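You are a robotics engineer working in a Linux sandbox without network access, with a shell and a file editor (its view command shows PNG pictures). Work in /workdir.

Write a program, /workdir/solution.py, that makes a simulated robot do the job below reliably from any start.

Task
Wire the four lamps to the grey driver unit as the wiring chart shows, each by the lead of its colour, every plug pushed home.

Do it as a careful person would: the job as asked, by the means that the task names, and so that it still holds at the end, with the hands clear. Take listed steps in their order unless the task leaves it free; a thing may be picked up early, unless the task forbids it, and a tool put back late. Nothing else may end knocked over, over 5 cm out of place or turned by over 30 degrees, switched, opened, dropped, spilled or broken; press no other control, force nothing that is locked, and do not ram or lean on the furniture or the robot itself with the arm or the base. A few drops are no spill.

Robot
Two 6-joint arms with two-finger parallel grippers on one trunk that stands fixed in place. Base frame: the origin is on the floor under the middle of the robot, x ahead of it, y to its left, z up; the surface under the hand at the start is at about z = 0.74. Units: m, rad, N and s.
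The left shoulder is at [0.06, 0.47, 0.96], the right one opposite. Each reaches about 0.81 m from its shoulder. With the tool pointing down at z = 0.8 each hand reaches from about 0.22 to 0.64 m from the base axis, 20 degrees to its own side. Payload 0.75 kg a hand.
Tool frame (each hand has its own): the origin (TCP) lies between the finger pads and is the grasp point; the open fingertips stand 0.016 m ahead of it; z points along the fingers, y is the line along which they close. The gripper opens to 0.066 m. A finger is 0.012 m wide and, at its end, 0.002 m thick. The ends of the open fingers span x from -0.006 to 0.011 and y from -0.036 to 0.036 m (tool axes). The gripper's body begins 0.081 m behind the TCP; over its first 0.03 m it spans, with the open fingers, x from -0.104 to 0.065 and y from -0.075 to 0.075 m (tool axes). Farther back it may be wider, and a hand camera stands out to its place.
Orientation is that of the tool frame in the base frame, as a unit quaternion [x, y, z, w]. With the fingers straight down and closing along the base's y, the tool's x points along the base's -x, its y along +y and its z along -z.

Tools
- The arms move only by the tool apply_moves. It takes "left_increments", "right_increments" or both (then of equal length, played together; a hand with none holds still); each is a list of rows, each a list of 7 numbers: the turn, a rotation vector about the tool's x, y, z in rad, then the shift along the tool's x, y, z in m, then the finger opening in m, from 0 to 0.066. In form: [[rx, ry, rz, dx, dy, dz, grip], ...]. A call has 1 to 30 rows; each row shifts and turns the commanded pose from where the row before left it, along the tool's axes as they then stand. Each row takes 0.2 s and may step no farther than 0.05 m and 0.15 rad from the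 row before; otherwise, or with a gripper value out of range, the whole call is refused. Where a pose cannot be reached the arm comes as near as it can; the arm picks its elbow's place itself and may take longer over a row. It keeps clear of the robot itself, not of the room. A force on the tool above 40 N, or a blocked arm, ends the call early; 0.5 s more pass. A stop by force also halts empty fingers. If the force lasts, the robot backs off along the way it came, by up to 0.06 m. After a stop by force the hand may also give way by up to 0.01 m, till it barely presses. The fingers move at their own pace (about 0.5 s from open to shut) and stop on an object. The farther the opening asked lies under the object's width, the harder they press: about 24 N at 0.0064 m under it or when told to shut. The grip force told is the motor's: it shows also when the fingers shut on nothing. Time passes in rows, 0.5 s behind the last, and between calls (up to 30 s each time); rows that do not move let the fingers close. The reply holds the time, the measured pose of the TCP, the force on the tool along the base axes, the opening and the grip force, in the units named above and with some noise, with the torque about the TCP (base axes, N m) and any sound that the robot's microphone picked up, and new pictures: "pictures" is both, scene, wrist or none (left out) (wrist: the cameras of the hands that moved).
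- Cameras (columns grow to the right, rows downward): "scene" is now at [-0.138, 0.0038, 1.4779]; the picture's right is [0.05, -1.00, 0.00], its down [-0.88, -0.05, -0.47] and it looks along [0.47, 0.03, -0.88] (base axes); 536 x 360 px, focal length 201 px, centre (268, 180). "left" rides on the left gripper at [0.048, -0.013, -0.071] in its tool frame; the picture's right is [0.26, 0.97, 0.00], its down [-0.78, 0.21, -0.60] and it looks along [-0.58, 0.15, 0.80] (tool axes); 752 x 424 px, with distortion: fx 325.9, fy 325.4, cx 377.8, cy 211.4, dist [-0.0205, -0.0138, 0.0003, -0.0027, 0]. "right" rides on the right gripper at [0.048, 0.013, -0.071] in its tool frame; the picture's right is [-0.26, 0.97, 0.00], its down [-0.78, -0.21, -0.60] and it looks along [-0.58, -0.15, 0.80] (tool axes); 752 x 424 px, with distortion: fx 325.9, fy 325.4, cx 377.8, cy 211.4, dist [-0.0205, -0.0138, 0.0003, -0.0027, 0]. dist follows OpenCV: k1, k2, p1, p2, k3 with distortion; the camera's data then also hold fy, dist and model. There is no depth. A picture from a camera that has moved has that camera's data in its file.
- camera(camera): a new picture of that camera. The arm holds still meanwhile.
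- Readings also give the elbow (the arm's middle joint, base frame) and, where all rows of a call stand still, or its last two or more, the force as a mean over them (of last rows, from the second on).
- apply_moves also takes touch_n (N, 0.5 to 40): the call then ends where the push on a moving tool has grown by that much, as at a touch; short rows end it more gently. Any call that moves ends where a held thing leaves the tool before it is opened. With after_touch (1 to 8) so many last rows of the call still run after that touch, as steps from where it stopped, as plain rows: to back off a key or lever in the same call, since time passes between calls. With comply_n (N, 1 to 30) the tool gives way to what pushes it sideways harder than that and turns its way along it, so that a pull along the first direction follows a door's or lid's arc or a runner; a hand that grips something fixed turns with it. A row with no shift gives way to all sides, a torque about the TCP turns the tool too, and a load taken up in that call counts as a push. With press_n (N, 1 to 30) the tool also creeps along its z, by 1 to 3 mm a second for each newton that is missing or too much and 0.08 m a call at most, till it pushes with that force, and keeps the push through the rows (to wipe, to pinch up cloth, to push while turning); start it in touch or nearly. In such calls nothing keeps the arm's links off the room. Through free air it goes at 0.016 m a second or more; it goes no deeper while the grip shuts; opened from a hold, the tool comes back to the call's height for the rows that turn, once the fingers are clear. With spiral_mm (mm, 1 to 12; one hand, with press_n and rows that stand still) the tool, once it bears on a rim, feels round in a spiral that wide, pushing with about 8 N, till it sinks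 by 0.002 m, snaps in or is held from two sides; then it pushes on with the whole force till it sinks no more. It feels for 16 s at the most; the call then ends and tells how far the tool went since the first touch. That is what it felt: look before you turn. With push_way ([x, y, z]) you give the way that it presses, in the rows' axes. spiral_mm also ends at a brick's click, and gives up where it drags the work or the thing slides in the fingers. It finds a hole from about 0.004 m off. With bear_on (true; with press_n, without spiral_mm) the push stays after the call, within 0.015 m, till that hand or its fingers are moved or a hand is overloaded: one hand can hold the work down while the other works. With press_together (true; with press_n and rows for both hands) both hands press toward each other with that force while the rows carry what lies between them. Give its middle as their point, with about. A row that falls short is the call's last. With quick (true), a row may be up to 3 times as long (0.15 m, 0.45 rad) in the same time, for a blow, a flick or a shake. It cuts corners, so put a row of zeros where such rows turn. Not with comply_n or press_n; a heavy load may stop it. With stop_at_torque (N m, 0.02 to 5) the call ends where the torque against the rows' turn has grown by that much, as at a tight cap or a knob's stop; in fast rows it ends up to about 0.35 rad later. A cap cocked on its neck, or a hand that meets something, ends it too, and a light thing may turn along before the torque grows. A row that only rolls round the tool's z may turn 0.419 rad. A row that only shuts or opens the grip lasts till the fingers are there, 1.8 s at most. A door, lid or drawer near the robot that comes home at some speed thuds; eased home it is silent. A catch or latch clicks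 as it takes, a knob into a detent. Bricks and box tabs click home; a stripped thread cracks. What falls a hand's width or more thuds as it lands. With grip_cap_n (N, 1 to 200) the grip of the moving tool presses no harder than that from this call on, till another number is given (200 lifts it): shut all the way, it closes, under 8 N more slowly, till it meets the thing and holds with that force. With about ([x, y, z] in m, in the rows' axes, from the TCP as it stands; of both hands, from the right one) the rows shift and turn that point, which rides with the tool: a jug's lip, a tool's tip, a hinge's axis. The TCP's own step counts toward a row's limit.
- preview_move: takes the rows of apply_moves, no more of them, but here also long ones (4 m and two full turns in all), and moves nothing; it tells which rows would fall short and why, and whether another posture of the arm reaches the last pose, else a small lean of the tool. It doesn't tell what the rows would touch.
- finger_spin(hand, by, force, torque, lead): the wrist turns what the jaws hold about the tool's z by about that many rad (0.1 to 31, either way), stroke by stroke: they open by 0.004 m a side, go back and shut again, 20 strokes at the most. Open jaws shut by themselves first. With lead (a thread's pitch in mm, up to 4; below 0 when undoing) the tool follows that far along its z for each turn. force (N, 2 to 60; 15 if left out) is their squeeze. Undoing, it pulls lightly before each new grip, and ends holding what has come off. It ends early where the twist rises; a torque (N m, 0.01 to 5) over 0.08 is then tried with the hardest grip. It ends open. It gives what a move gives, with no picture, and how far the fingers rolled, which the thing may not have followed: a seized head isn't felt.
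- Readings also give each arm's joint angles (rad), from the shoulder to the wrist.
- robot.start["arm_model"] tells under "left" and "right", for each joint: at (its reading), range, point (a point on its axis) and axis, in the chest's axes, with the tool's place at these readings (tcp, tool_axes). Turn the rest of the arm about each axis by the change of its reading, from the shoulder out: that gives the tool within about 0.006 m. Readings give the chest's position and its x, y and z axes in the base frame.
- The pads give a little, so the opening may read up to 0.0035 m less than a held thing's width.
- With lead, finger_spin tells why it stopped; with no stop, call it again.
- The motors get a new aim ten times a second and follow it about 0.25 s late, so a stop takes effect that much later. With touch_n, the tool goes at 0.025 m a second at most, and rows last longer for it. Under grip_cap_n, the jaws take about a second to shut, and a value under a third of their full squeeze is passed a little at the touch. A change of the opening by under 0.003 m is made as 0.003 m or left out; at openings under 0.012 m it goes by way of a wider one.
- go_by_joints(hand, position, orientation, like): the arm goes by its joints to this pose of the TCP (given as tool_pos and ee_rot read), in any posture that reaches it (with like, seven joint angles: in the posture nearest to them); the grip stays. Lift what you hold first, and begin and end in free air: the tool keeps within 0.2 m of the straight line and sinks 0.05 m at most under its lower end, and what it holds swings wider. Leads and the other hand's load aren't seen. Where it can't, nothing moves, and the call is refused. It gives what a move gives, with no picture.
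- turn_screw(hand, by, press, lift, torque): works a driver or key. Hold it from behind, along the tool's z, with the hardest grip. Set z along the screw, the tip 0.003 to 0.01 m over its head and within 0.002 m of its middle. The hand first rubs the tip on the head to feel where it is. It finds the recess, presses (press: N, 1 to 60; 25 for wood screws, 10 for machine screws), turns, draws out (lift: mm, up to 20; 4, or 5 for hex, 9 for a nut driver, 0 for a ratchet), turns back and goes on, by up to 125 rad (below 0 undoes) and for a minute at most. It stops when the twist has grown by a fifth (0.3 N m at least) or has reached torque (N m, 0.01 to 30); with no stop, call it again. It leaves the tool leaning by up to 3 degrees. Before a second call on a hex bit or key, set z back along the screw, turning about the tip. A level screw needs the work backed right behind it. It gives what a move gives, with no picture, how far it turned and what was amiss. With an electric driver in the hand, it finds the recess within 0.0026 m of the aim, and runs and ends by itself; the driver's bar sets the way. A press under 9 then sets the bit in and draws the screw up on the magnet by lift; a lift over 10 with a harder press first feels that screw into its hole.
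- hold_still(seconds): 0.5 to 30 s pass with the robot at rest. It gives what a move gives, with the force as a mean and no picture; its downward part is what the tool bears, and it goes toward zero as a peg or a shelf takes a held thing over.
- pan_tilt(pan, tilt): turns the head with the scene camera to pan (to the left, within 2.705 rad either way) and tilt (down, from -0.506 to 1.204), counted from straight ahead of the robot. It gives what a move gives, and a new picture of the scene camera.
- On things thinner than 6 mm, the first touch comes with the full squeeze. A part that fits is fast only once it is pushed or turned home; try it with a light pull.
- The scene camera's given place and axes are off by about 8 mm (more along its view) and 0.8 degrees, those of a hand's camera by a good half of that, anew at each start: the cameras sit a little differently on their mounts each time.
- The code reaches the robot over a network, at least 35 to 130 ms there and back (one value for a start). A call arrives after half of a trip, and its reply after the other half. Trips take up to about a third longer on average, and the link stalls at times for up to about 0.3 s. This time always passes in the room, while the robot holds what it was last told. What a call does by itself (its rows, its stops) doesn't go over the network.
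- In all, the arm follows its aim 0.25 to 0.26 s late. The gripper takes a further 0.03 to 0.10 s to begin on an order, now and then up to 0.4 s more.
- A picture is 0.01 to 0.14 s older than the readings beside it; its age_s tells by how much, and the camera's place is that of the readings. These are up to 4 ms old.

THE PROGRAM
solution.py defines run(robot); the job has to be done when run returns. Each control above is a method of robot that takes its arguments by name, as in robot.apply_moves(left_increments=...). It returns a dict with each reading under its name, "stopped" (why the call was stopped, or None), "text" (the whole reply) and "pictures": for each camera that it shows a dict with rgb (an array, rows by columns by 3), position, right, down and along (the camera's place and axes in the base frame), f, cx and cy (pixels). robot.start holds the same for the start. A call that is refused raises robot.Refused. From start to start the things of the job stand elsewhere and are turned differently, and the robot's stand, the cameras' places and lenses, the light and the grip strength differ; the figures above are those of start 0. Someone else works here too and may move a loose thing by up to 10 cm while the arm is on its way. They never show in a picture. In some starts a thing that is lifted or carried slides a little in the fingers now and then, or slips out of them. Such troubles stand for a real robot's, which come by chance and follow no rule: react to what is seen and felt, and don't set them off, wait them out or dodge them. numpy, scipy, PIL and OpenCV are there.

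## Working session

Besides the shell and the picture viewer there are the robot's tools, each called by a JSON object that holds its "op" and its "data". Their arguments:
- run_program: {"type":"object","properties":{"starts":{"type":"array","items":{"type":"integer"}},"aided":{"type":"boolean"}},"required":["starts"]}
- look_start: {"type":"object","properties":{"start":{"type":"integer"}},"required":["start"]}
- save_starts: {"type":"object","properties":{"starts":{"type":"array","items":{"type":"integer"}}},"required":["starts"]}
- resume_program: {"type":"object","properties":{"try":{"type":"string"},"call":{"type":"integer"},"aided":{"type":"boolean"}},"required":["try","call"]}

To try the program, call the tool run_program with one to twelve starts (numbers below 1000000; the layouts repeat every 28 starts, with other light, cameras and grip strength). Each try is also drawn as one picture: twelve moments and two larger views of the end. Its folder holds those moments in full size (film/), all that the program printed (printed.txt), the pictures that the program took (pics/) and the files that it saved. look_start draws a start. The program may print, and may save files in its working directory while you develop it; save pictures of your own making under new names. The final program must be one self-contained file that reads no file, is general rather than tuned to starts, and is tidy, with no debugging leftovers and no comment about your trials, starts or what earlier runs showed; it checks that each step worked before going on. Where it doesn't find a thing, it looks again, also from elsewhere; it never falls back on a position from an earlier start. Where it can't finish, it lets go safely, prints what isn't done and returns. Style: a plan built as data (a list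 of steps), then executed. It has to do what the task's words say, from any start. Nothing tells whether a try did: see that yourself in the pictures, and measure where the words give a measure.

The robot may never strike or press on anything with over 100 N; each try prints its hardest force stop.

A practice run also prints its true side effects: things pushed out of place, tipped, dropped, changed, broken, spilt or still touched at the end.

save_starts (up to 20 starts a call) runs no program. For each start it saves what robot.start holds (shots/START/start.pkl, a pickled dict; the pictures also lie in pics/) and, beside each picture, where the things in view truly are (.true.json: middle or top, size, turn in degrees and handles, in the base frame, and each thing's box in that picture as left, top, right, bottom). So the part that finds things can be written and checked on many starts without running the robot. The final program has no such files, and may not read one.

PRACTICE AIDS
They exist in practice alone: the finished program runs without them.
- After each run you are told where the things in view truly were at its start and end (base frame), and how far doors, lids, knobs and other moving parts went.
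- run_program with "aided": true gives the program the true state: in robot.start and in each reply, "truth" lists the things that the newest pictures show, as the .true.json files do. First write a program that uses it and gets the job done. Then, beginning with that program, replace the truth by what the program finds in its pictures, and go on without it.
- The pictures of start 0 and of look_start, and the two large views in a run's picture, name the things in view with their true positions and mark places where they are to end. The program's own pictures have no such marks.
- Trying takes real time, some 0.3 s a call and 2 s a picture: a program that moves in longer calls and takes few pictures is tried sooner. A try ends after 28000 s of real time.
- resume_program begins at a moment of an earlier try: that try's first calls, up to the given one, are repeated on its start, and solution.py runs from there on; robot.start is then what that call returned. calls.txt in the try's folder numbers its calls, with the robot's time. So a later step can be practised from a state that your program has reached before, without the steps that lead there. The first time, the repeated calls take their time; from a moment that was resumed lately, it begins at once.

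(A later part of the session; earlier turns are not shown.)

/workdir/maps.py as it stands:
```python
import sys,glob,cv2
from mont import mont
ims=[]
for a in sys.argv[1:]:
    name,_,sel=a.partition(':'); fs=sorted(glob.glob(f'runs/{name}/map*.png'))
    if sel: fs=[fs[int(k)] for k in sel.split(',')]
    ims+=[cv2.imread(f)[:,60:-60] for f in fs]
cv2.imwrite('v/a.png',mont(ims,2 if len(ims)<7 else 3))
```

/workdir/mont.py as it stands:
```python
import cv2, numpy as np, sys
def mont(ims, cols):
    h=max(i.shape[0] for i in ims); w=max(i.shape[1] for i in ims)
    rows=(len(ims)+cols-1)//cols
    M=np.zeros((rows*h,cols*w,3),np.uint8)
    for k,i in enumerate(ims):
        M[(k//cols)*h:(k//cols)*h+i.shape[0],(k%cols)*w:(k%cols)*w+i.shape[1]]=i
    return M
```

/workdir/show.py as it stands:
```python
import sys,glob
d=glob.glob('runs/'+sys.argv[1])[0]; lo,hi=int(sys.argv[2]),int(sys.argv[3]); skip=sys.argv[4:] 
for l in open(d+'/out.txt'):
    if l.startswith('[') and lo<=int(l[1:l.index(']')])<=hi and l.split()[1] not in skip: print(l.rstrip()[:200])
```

```bash
cd /workdir && python show.py 022_start60 350 480 FITS down | cut -c1-170; python show.py 022_start61 270 300 FITS down | cut -c1-170;  python show.py 022_start62 351 380 FITS down | cut -c1-170; python show.py 022_start59 315 362 FITS | cut -c1-220
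```

```text
[350] MOVE blue [ 0.3335 -0.0874  0.7476] -78 left tilt 30 roll 0 twist 0 along 0.0 open 0.027 -> C [0.4882 0.016  0.7831] [-12.   0.  -0.] plug_in cost 5.206 5.517
[353] HOVER 0.804 [ 1.4  1.  -0.4] 1.326
[361] GRIP 13.5
[363] HELD 0.619 0.013 [10.   0.7  9.7] [ 0.3  0.6 -1.2]
[363] FAILED the plug cannot be brought to its socket as it is held
[371] HEARD
[373] SEAT C 0.0 [0. 0. 0.] [0. 0. 0.]
[382] MOVE blue [ 0.3569 -0.0621  0.746 ] -74 left tilt 30 roll 0 twist 0 along 0.0 open 0.021 -> C [0.4882 0.016  0.7831] [-12.   0.  -0.] plug_in cost 4.122 4.432
[385] HOVER 0.971 [ 1.3 -1.3 -0.1] -0.059
[394] GRIP 12.2
[396] HELD 0.042 0.002 [ 9.9 -0.5 18.9] [ -0.4 -18.1   1. ]
[396] FAILED the plug is not to be seen in the fingers
[404] HEARD
[406] SEAT C 0.0 [0. 0. 0.] [0. 0. 0.]
[415] MOVE blue [ 0.3834 -0.0527  0.7487] -61 left tilt 30 roll 0 twist 0 along 0.0 open 0.027 -> C [0.4882 0.016  0.7831] [-12.   0.  -0.] plug_in cost 7.287 7.598
[418] HOVER 0.569 [-0.1 -3.1  0.2] 0.498
[426] GRIP 13.5
[428] HELD 0.487 0.014 [ 5.   2.2 13. ] [18.5  4.   0. ]
[431] HELD 0.418 0.014 [ 2.5  2.8 17.1] [ 17.  -10.9  -0.2]
[431] ENTER [0. 0. 0.] [-22.7  -6.6   8.4] [ -1.6 -13.9  -0.2] 0.506
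[432]   near -12.0 [-13.   -7.2  14.1] [22.1 24.5 -4.7] [-8.   1.1  2.2]
[433]   near -9.0 [-7.8 -6.6  6.4] [ 21.3  31.  -10.2] [-1.6 -8.6  1.1]
[434]   near -6.5 [-10.3  -4.4   0.6] [ 25.2  35.2 -10.6] [ -1.5 -10.3   2.7]
[435]   near -4.5 [-7.5 -3.  -0.1] [ 28.3  38.  -10.5] [ -3.6 -10.5   0.5]
[436]   near -2.5 [-6.9 -2.1 -1.7] [32.6 39.8 -8.8] [-6.5 -5.7  2.3]
[437]   near -0.5 [-4.5 -2.  -1.8] [36.6 41.6 -7.1] [-9.6 -3.8  2.8]
[438]   near 1.5 [-1.3 -2.5 -1.4] [39.4 43.9 -5.6] [-10.   -3.2   2.3]
[439]   push 5.0 [ 0.8 -2.9 -0.3] [37.7 48.4 -9.9] [-0.1643 -0.4445 -0.3352] [ -4.2 -13.2   2.3] 0.014
[440]   push 8.0 [ 1.3 -2.1 -2.4] [45.7 54.  -7.3] [ 0.0769 -0.2012 -0.3061] [-10.1  -5.8   4.4] 0.014
[441]   push 11.0 [ 3.6 -1.9 -1.6] [50.5 60.3 -7.5] [-0.2383 -0.1355 -0.0491] [-15.8  -4.4   2.8] 0.014
[442] STOPPED [ 0.6 -2.7 -0.3]
[443] HELD 0.531 0.014 [ 5.2  3.2 15.3] [16.  12.8  4. ]
[443] NOSNAP -4.666
[445] HELD 0.094 0.002 [10.7  2.7 12.4] [15.4 27.6  6.3]
[445] FAILED the plug is not to be seen in the fingers
[453] HEARD heard: thud
[455] SEAT C 0.0 [0. 0. 0.] [0. 0. 0.]
[270] MOVE red [ 0.2791 -0.1072  0.742 ] -90 left tilt 30 roll 0 twist 0 along 0.0 open 0.027 -> A [0.4907 0.0867 0.7782] [ 0.  0. -0.] plug_in cost 0.289 0.29
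[273] HOVER 0.981 [-0.1 -3.5  0.3] -0.743
[282] GRIP 12.2
[284] HELD 0.85 0.012 [8.8 0.3 9. ] [-0.4 -3.1 -3.8]
[284] FAILED the plug cannot be brought to its socket as it is held
[292] HEARD
[294] SEAT A 0.068 [-5.3 -0.2  0.1] [24.8 -0.1 -0.2]
[351] MOVE blue [ 0.2535 -0.0368  0.7435] -110 left tilt 30 roll 0 twist -15 along 0.0 open 0.027 -> C [0.4878 0.0207 0.7806] [-12.  -0.   1.] plug_in cost 0.651 0.952
[354] HOVER 0.934 [-1.2 -2.8  0.2] 0.278
[362] GRIP 12.0
[364] HELD 0.936 0.012 [8.  0.  7.8] [-1.3 -7.8 -0.8]
[364] FAILED the plug cannot be brought to its socket as it is held
[372] HEARD
[374] SEAT C 0.0 [0. 0. 0.] [0. 0. 0.]
[315] MOVE red [0.2383 0.3231 0.7432] 100 left tilt 30 roll 12 twist 15 along 0.0 open 0.027 -> 2 [0.4873 0.1606 0.7769] [ 0.  0. -0.] plug_in cost 1.648 1.648
[318] HOVER 0.99 [-0.5057  0.2749  0.1272] -1.299
[320]   down 0.028 [ -2.9   2.2 -25.5] [-3.4  3.1 -4.5] [ 1.6 -0.5  3.7]
[321]   down 0.026 [ -0.7   0.3 -18.5] [-4.1  3.4 -4.4] [ 1.  -1.4  2.9]
[322]   down 0.019 [ -0.1  -0.  -11.4] [-4.1  3.5 -4.3] [1.7 0.3 3. ]
[323]   down 0.012 [ 0.7 -1.2 -4. ] [-3.4  2.5 -3.8] [0.7 0.7 2.8]
[324]   down 0.004 [ 1.  -1.9 -1.1] [-2.4  0.7 -5.2] [-3.8  4.  10.7]
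[325]   down 0.001 [ 0.8 -1.8 -1. ] [-1.7 -1.1 -8.2] [-4.5  4.3 17.5]
[326]   down 0.001 [ 0.6 -1.9 -1.2] [ -1.3  -2.9 -11.4] [-5.5  6.4 27.3]
[328] FAILED the left hand was stopped: stopped in row 1 (left hand): the force on the tool passed its limit at 40 N (the readings are from after the stop); the commanded pose is now the measured one
[331] HEARD
[340] MOVE red [0.2382 0.3238 0.7429] 110 left tilt 20 roll 12 twist 0 along -0.009 open 0.027 -> 2 [0.4873 0.1606 0.7769] [ 0.  0. -0.] plug_in cost 2.799 2.799
[343] HOVER 0.988 [-0.4204  0.5676  0.0382] -0.667
[345]   down 0.026 [ -2.1   1.7 -21.8] [-1.4  3.2 -2.7] [ 0.5 -1.1  3.3]
[346]   down 0.022 [  0.1  -1.3 -14.5] [-1.2  2.  -2.3] [ 0.7 -1.6  3.3]
[347]   down 0.015 [ 1.  -2.1 -7.1] [-0.2  0.1 -1.9] [ 0.4 -0.9  3.4]
[348]   down 0.007 [ 2.1 -3.2 -1.1] [ 1.8 -2.9 -1.5] [-3.5  2.3  3.3]
[349]   down 0.001 [ 1.7 -3.  -0.7] [ 3.4 -5.9 -4.1] [-7.   6.2 13.7]
[350]   down 0.001 [ 1.1 -3.  -0.7] [ 4.3 -8.9 -6.9] [-8.8 10.5 26.8]
[351]   down 0.001 [ 0.8 -3.  -0.5] [  5.1 -11.8  -9.5] [-10.8  14.3  37. ]
[352] FAILED the left hand was stopped: stopped in row 1 (left hand): the force on the tool passed its limit at 41 N (the readings are from after the stop); the commanded pose is now the measured one
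[353] HEARD
[362] MOVE red [0.2385 0.3227 0.7444] 110 left tilt 30 roll 12 twist 0 along 0.0 open 0.027 -> 2 [0.4873 0.1606 0.7769] [ 0.  0. -0.] plug_in cost 4.047 4.047
```

```bash
cd /workdir && ls runs/022_start60/map*.png | xargs -n1 basename | tr '\n' ' '; python maps.py 022_start60:0,2,4,5,6,7,8,9,11
```

```text
map0063.png map0104.png map0146.png map0187.png map0228.png map0269.png map0310.png map0350.png map0382.png map0415.png map0464.png map0481.png map0503.png map0520.png map0538.png map0555.png map0642.png map0655.png map0672.png map0684.png map0701.png map0722.png map0735.png map0758.png map0779.png map0796.png 
```

View /workdir/v/a.png

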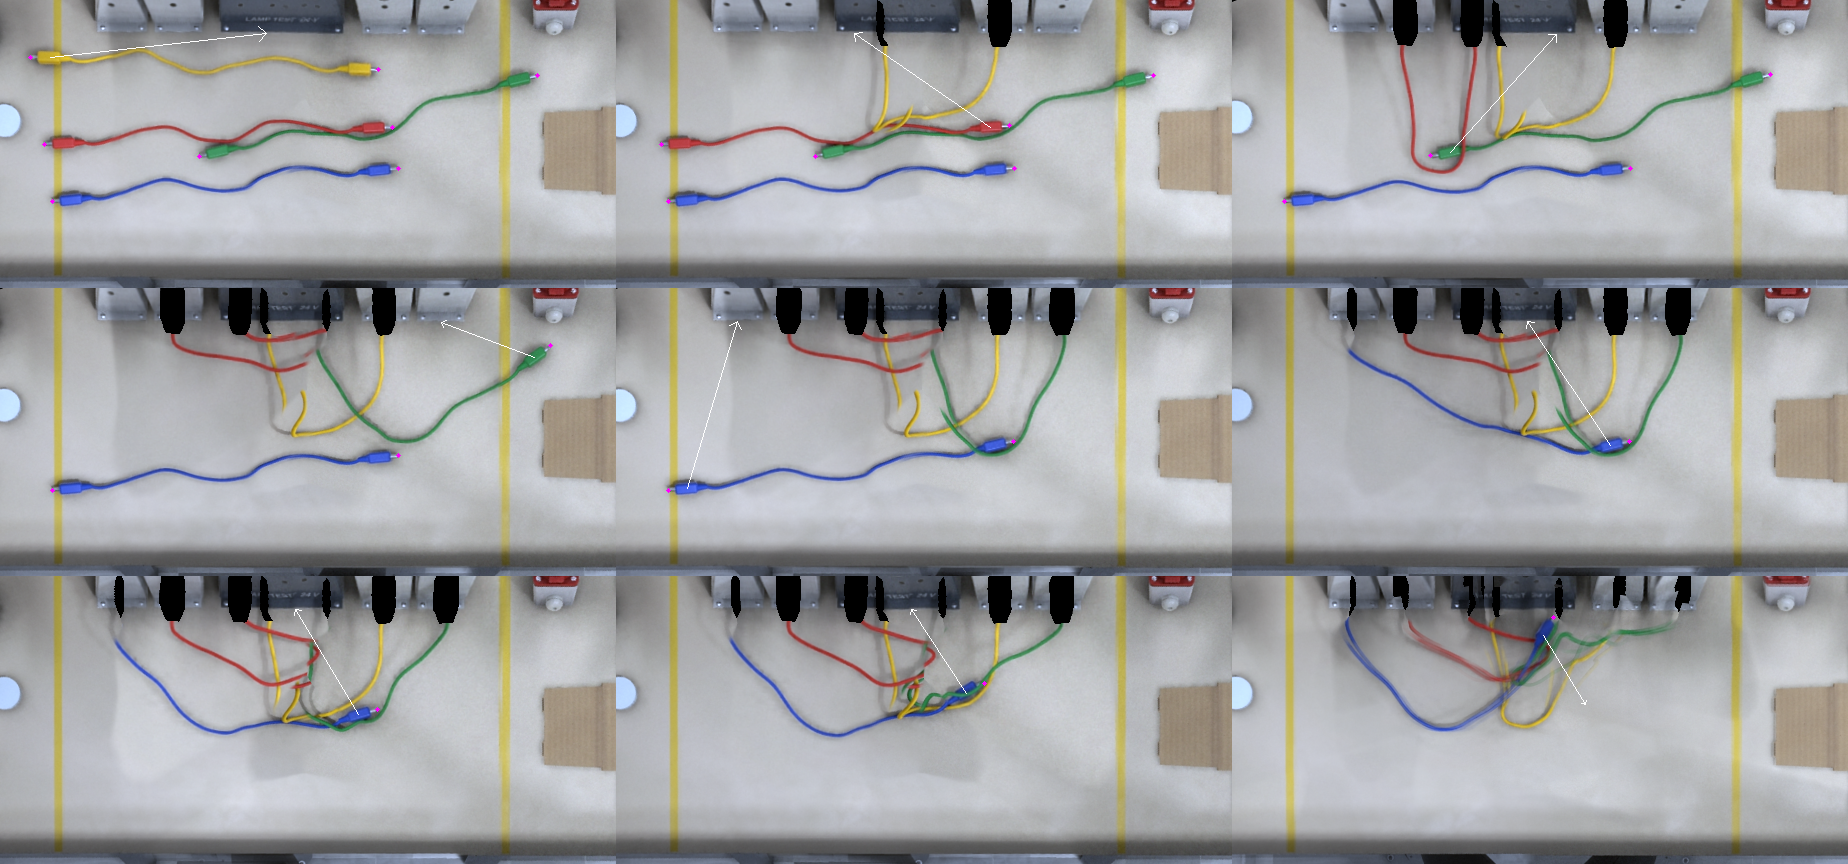

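```bash
cd /workdir && python - <<'EOF'
import glob,cv2
from mont import mont
seen={}
for d in sorted(glob.glob('runs/019*')+glob.glob('runs/02[12]*')):
    s=int(d.split('start')[1]); fs=sorted(glob.glob(d+'/map*.png'))
    if fs: seen[s%28]=fs[0]
ims=[]
for k in sorted(seen):
    im=cv2.resize(cv2.imread(seen[k])[:,40:-70],None,fx=0.62,fy=0.62,interpolation=cv2.INTER_AREA); cv2.putText(im,str(k),(4,170),0,0.6,(0,0,0),2); ims.append(im)
print(sorted(seen)); cv2.imwrite('v/a.png',mont(ims,5))
EOF
```

```text
[0, 1, 2, 3, 4, 5, 6, 7, 8, 9, 10, 11, 12, 13, 14, 15, 16, 17, 18, 20, 21, 22, 23, 24, 25, 26, 27]
```

View /workdir/v/a.png

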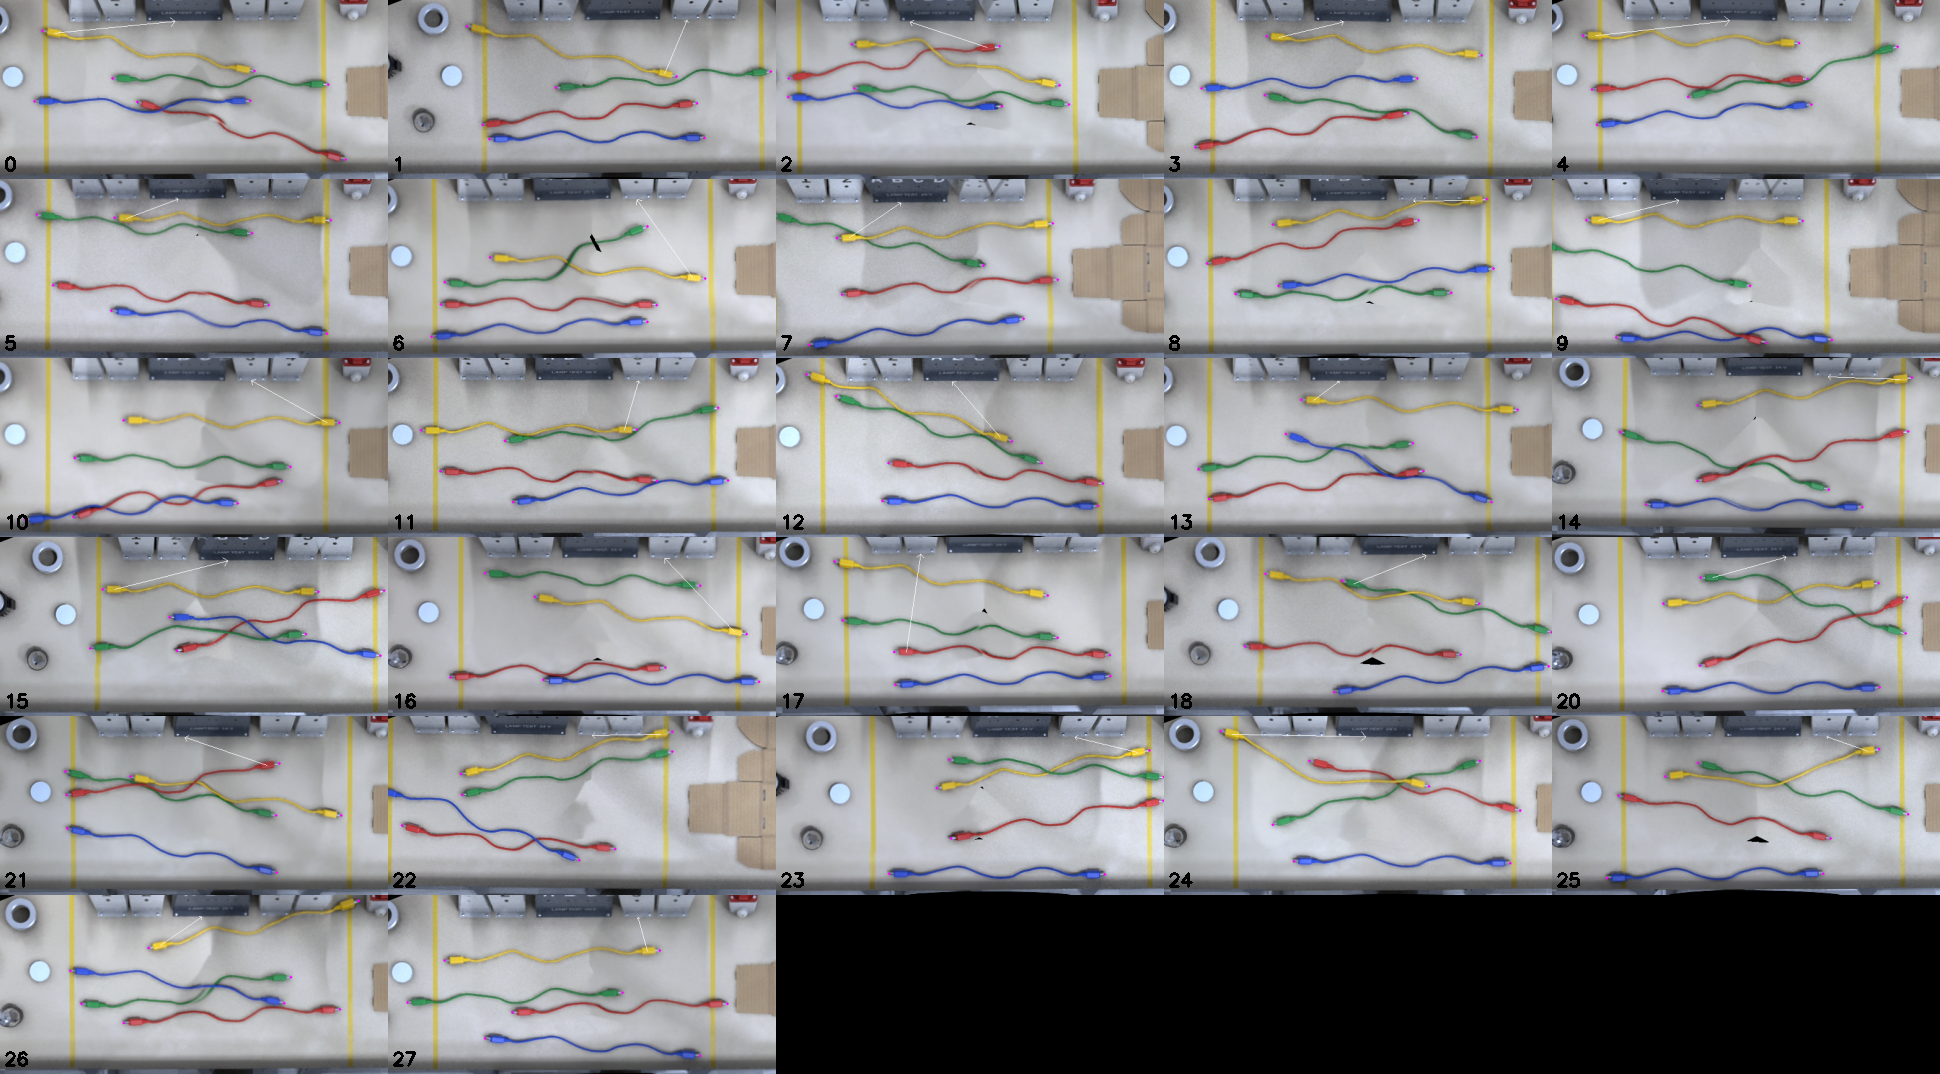

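```bash
cd /workdir && python - <<'EOF'
import glob,cv2
from mont import mont
ims=[]
for d in sorted(glob.glob('runs/022*'))[:6]+['runs/022_start71']:
    fs=sorted(glob.glob(d+'/map*.png'))
    for f in fs[1:8:2]+[fs[6]]:
        im=cv2.resize(cv2.imread(f)[:,40:-70],None,fx=0.62,fy=0.62,interpolation=cv2.INTER_AREA); cv2.putText(im,d[-2:],(4,170),0,0.6,(0,0,0),2); ims.append(im)
cv2.imwrite('v/a.png',mont(ims,5))
EOF
```

```text
(no output)
```

View /workdir/v/a.png

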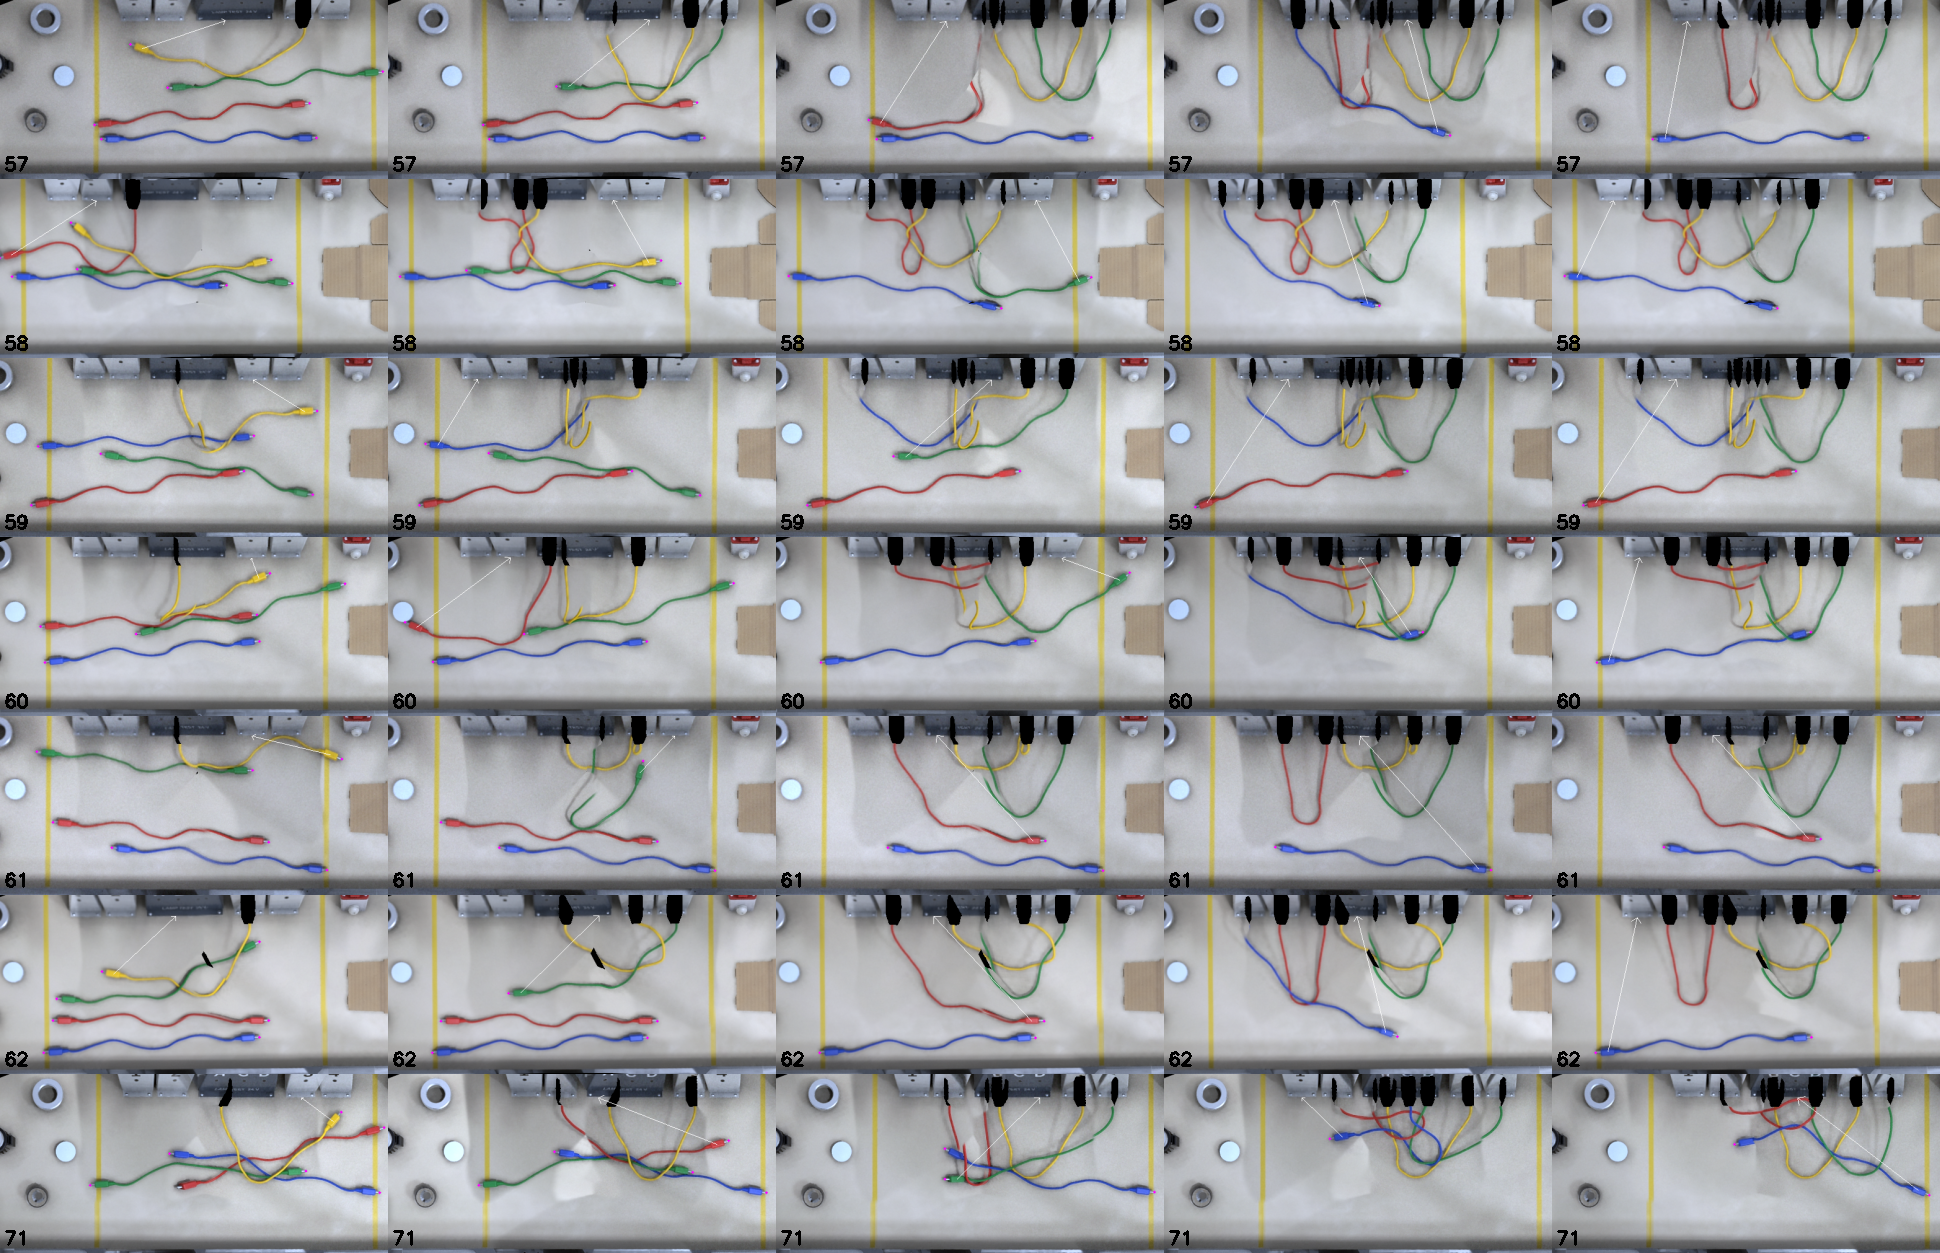

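```bash
cd /workdir && python - <<'EOF'
import glob,re
import numpy as np
np.set_printoptions(precision=1,suppress=True,linewidth=200)
M=[]
for f in sorted(glob.glob('runs/02[12]*/out.txt')):
    cur=None
    for l in open(f):
        if ' MOVE ' in l:
            m=re.search(r'MOVE (\w+) \[(.*?)\] (\S+) (left|right) tilt (\S+) roll (\S+) twist (\S+) along (\S+) open (\S+) -> (\S+)',l); w=l.split()
            cur=dict(run=f[14:16],k=w[0],arm=m[4],pos=np.array(m[2].split(),float),head=float(m[3]),tilt=float(m[5]),roll=float(m[6]),tw=float(m[7]),al=float(m[8])*1e3,kind=w[-4],cost=float(w[-2]),fail='',held=None,grip=None); M.append(cur)
        elif cur is None: continue
        elif ' GRIP ' in l: cur['grip']=float(l.split()[-1])
        elif ' HELD ' in l and cur['held'] is None: cur['held']=np.array(re.findall(r'\[(.*?)\]',l)[1].split(),float)
        elif ' down ' in l: cur['down']=np.array(re.findall(r'\[(.*?)\]',l)[1].split(),float)
        elif 'FAILED' in l: cur['fail']=l.split('FAILED')[1].strip()[:40]
P=[m for m in M if m['kind']=='plug_in']
print(len(P))
for r in (0,12,24): 
    g=np.array([m['grip'] for m in P if abs(m['roll'])==r and m['grip']]); print('roll',r,len(g),np.sort(g)[[0,1,2]],np.sort(g)[-9:])
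H=np.array([np.r_[m['held'],m['tilt']] for m in P if m['held'] is not None and m['al']==0])
t=np.radians(H[:,3]); along=-(H[:,0]-2)*np.cos(t)+(H[:,2]-10.5)*np.sin(t); up=-(H[:,0]-2)*np.sin(t)-(H[:,2]-10.5)*np.cos(t)
print('plug middle ahead of pinch',np.percentile(along,[0,1,5,25,50,75,95,99,100]),'up',np.percentile(up,[0,1,5,25,50,75,95,99,100]))
for m in P:
    if m['held'] is not None and m['held'][0]>6.5: print(m['run'],m['k'],m['arm'],m['pos']*1e3,m['head'],m['al'],m['held'],m['down'],m['fail'])
EOF
```

```text
Traceback (most recent call last):
  File "<stdin>", line 14, in <module>
IndexError: list index out of range
```

```bash
cd /workdir && cat > t33.py <<'EOF'
import glob,re,sys
import numpy as np
np.set_printoptions(precision=1,suppress=True,linewidth=200)
M=[]
for f in sorted(glob.glob('runs/'+sys.argv[1]+'/out.txt')):
    cur=None
    for l in open(f):
        if ' MOVE ' in l:
            m=re.search(r'MOVE (\w+) \[(.*?)\] (\S+) (left|right) tilt (\S+) roll (\S+) twist (\S+) along (\S+) open (\S+) -> (\S+)',l); w=l.split()
            cur=dict(run=f.split('start')[1].split('/')[0],k=w[0],arm=m[4],pos=np.array(m[2].split(),float),head=float(m[3]),tilt=float(m[5]),roll=float(m[6]),tw=float(m[7]),al=float(m[8])*1e3,kind=w[-4],cost=float(w[-2]),fail='',held=None,grip=None); M.append(cur)
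        elif cur is None: continue
        elif ' GRIP ' in l: cur['grip']=float(l.split()[-1])
        elif ' HELD ' in l and cur['held'] is None: cur['held']=np.array(re.findall(r'\[(.*?)\]',l)[1].split(),float)
        elif '  down ' in l: cur['down']=np.array(re.findall(r'\[(.*?)\]',l)[1].split(),float)
        elif 'FAILED' in l: cur['fail']=l.split('FAILED')[1].strip()[:40]
P=[m for m in M if m['kind']=='plug_in']
print(len(P))
for r in (0,12,24): 
    g=np.array([m['grip'] for m in P if abs(m['roll'])==r and m['grip']]); print('roll',r,len(g),np.sort(g)[[0,1,2]],np.sort(g)[-9:])
H=np.array([np.r_[m['held'],m['tilt']] for m in P if m['held'] is not None and m['al']==0])
t=np.radians(H[:,3]); along=-(H[:,0]-2)*np.cos(t)+(H[:,2]-10.5)*np.sin(t); up=-(H[:,0]-2)*np.sin(t)-(H[:,2]-10.5)*np.cos(t)
print('plug middle ahead of pinch',np.percentile(along,[0,1,5,25,50,75,95,99,100]),'up',np.percentile(up,[0,1,5,25,50,75,95,99,100]))
for m in P:
    if m['held'] is not None and m['held'][0]>6.5: print(m['run'],m['k'],m['arm'],m['pos']*1e3,m['head'],m['al'],m['held'],m['down'],m['fail'])
EOF
python t33.py '02[12]*'
```

```text
224
roll 0 134 [11.7 11.8 11.8] [12.2 12.2 12.2 12.2 13.3 13.5 13.5 16.8 16.8]
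roll 12 38 [11.7 11.8 11.8] [12.1 12.1 12.2 12.2 12.2 12.2 12.2 12.2 16.8]
roll 24 29 [11.8 11.8 11.8] [13.9 14.1 14.1 14.2 14.2 14.2 14.4 14.9 16. ]
plug middle ahead of pinch [-7.3 -6.6 -3.4 -2.1 -0.9  0.1  1.3  3.1  4.1] up [-11.3 -10.5  -7.8  -3.9  -2.8  -2.1  -1.3  -0.3   0.6]
48 [63] right [448.2  86.2 745.9] 90.0 0.0 [ 7.9  0.3 14.4] [ 1.4 -1.1  1.5] 
48 [329] right [ 226.4 -224.1  747.3] -89.0 0.0 [ 7.   0.5 17.3] [0.3 1.7 1.2] 
51 [222] right [457.3  37.5 745.7] 60.0 0.0 [ 8.5 -0.  14.4] [-1.  -0.9 -3.4] 
53 [349] left [228.6 -71.9 744.4] -117.0 0.0 [ 7.6 -0.1 12.7] [0.9 0.1 1.4] 
65 [109] left [446.2 -69.6 743.6] -90.0 0.0 [ 7.7  0.3 17. ] [-1.   1.7  0.9] 
68 [171] right [ 380.5 -114.2  746.4] -100.0 0.0 [ 7.6 -1.  20.3] [-2.1 -0.5 -4.9] 
60 [350] left [333.5 -87.4 747.6] -78.0 0.0 [10.   0.7  9.7] [-1.1  2.2  0.6] the plug cannot be brought to its socket
60 [382] left [356.9 -62.1 746. ] -74.0 0.0 [ 9.9 -0.5 18.9] [-0.8  0.   0.2] the plug is not to be seen in the finger
61 [270] left [ 279.1 -107.2  742. ] -90.0 0.0 [8.8 0.3 9. ] [-0.8  2.5 -1.7] the plug cannot be brought to its socket
62 [351] left [253.5 -36.8 743.5] -110.0 0.0 [8.  0.  7.8] [1.1 0.9 0.8] the plug cannot be brought to its socket
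67 [366] left [289.3 -57.2 746.6] -100.0 0.0 [6.9 0.  9.9] [0.  1.8 0.7] 
70 [313] right [ 230.7 -189.4  748.6] -91.0 0.0 [ 6.6  0.4 16.9] [1.7 2.3 0.9] 
71 [271] right [318.7  45.4 746.6] 91.0 0.0 [ 8.4 -0.1 10.6] [-0.1 -2.1 -0.1] 
```

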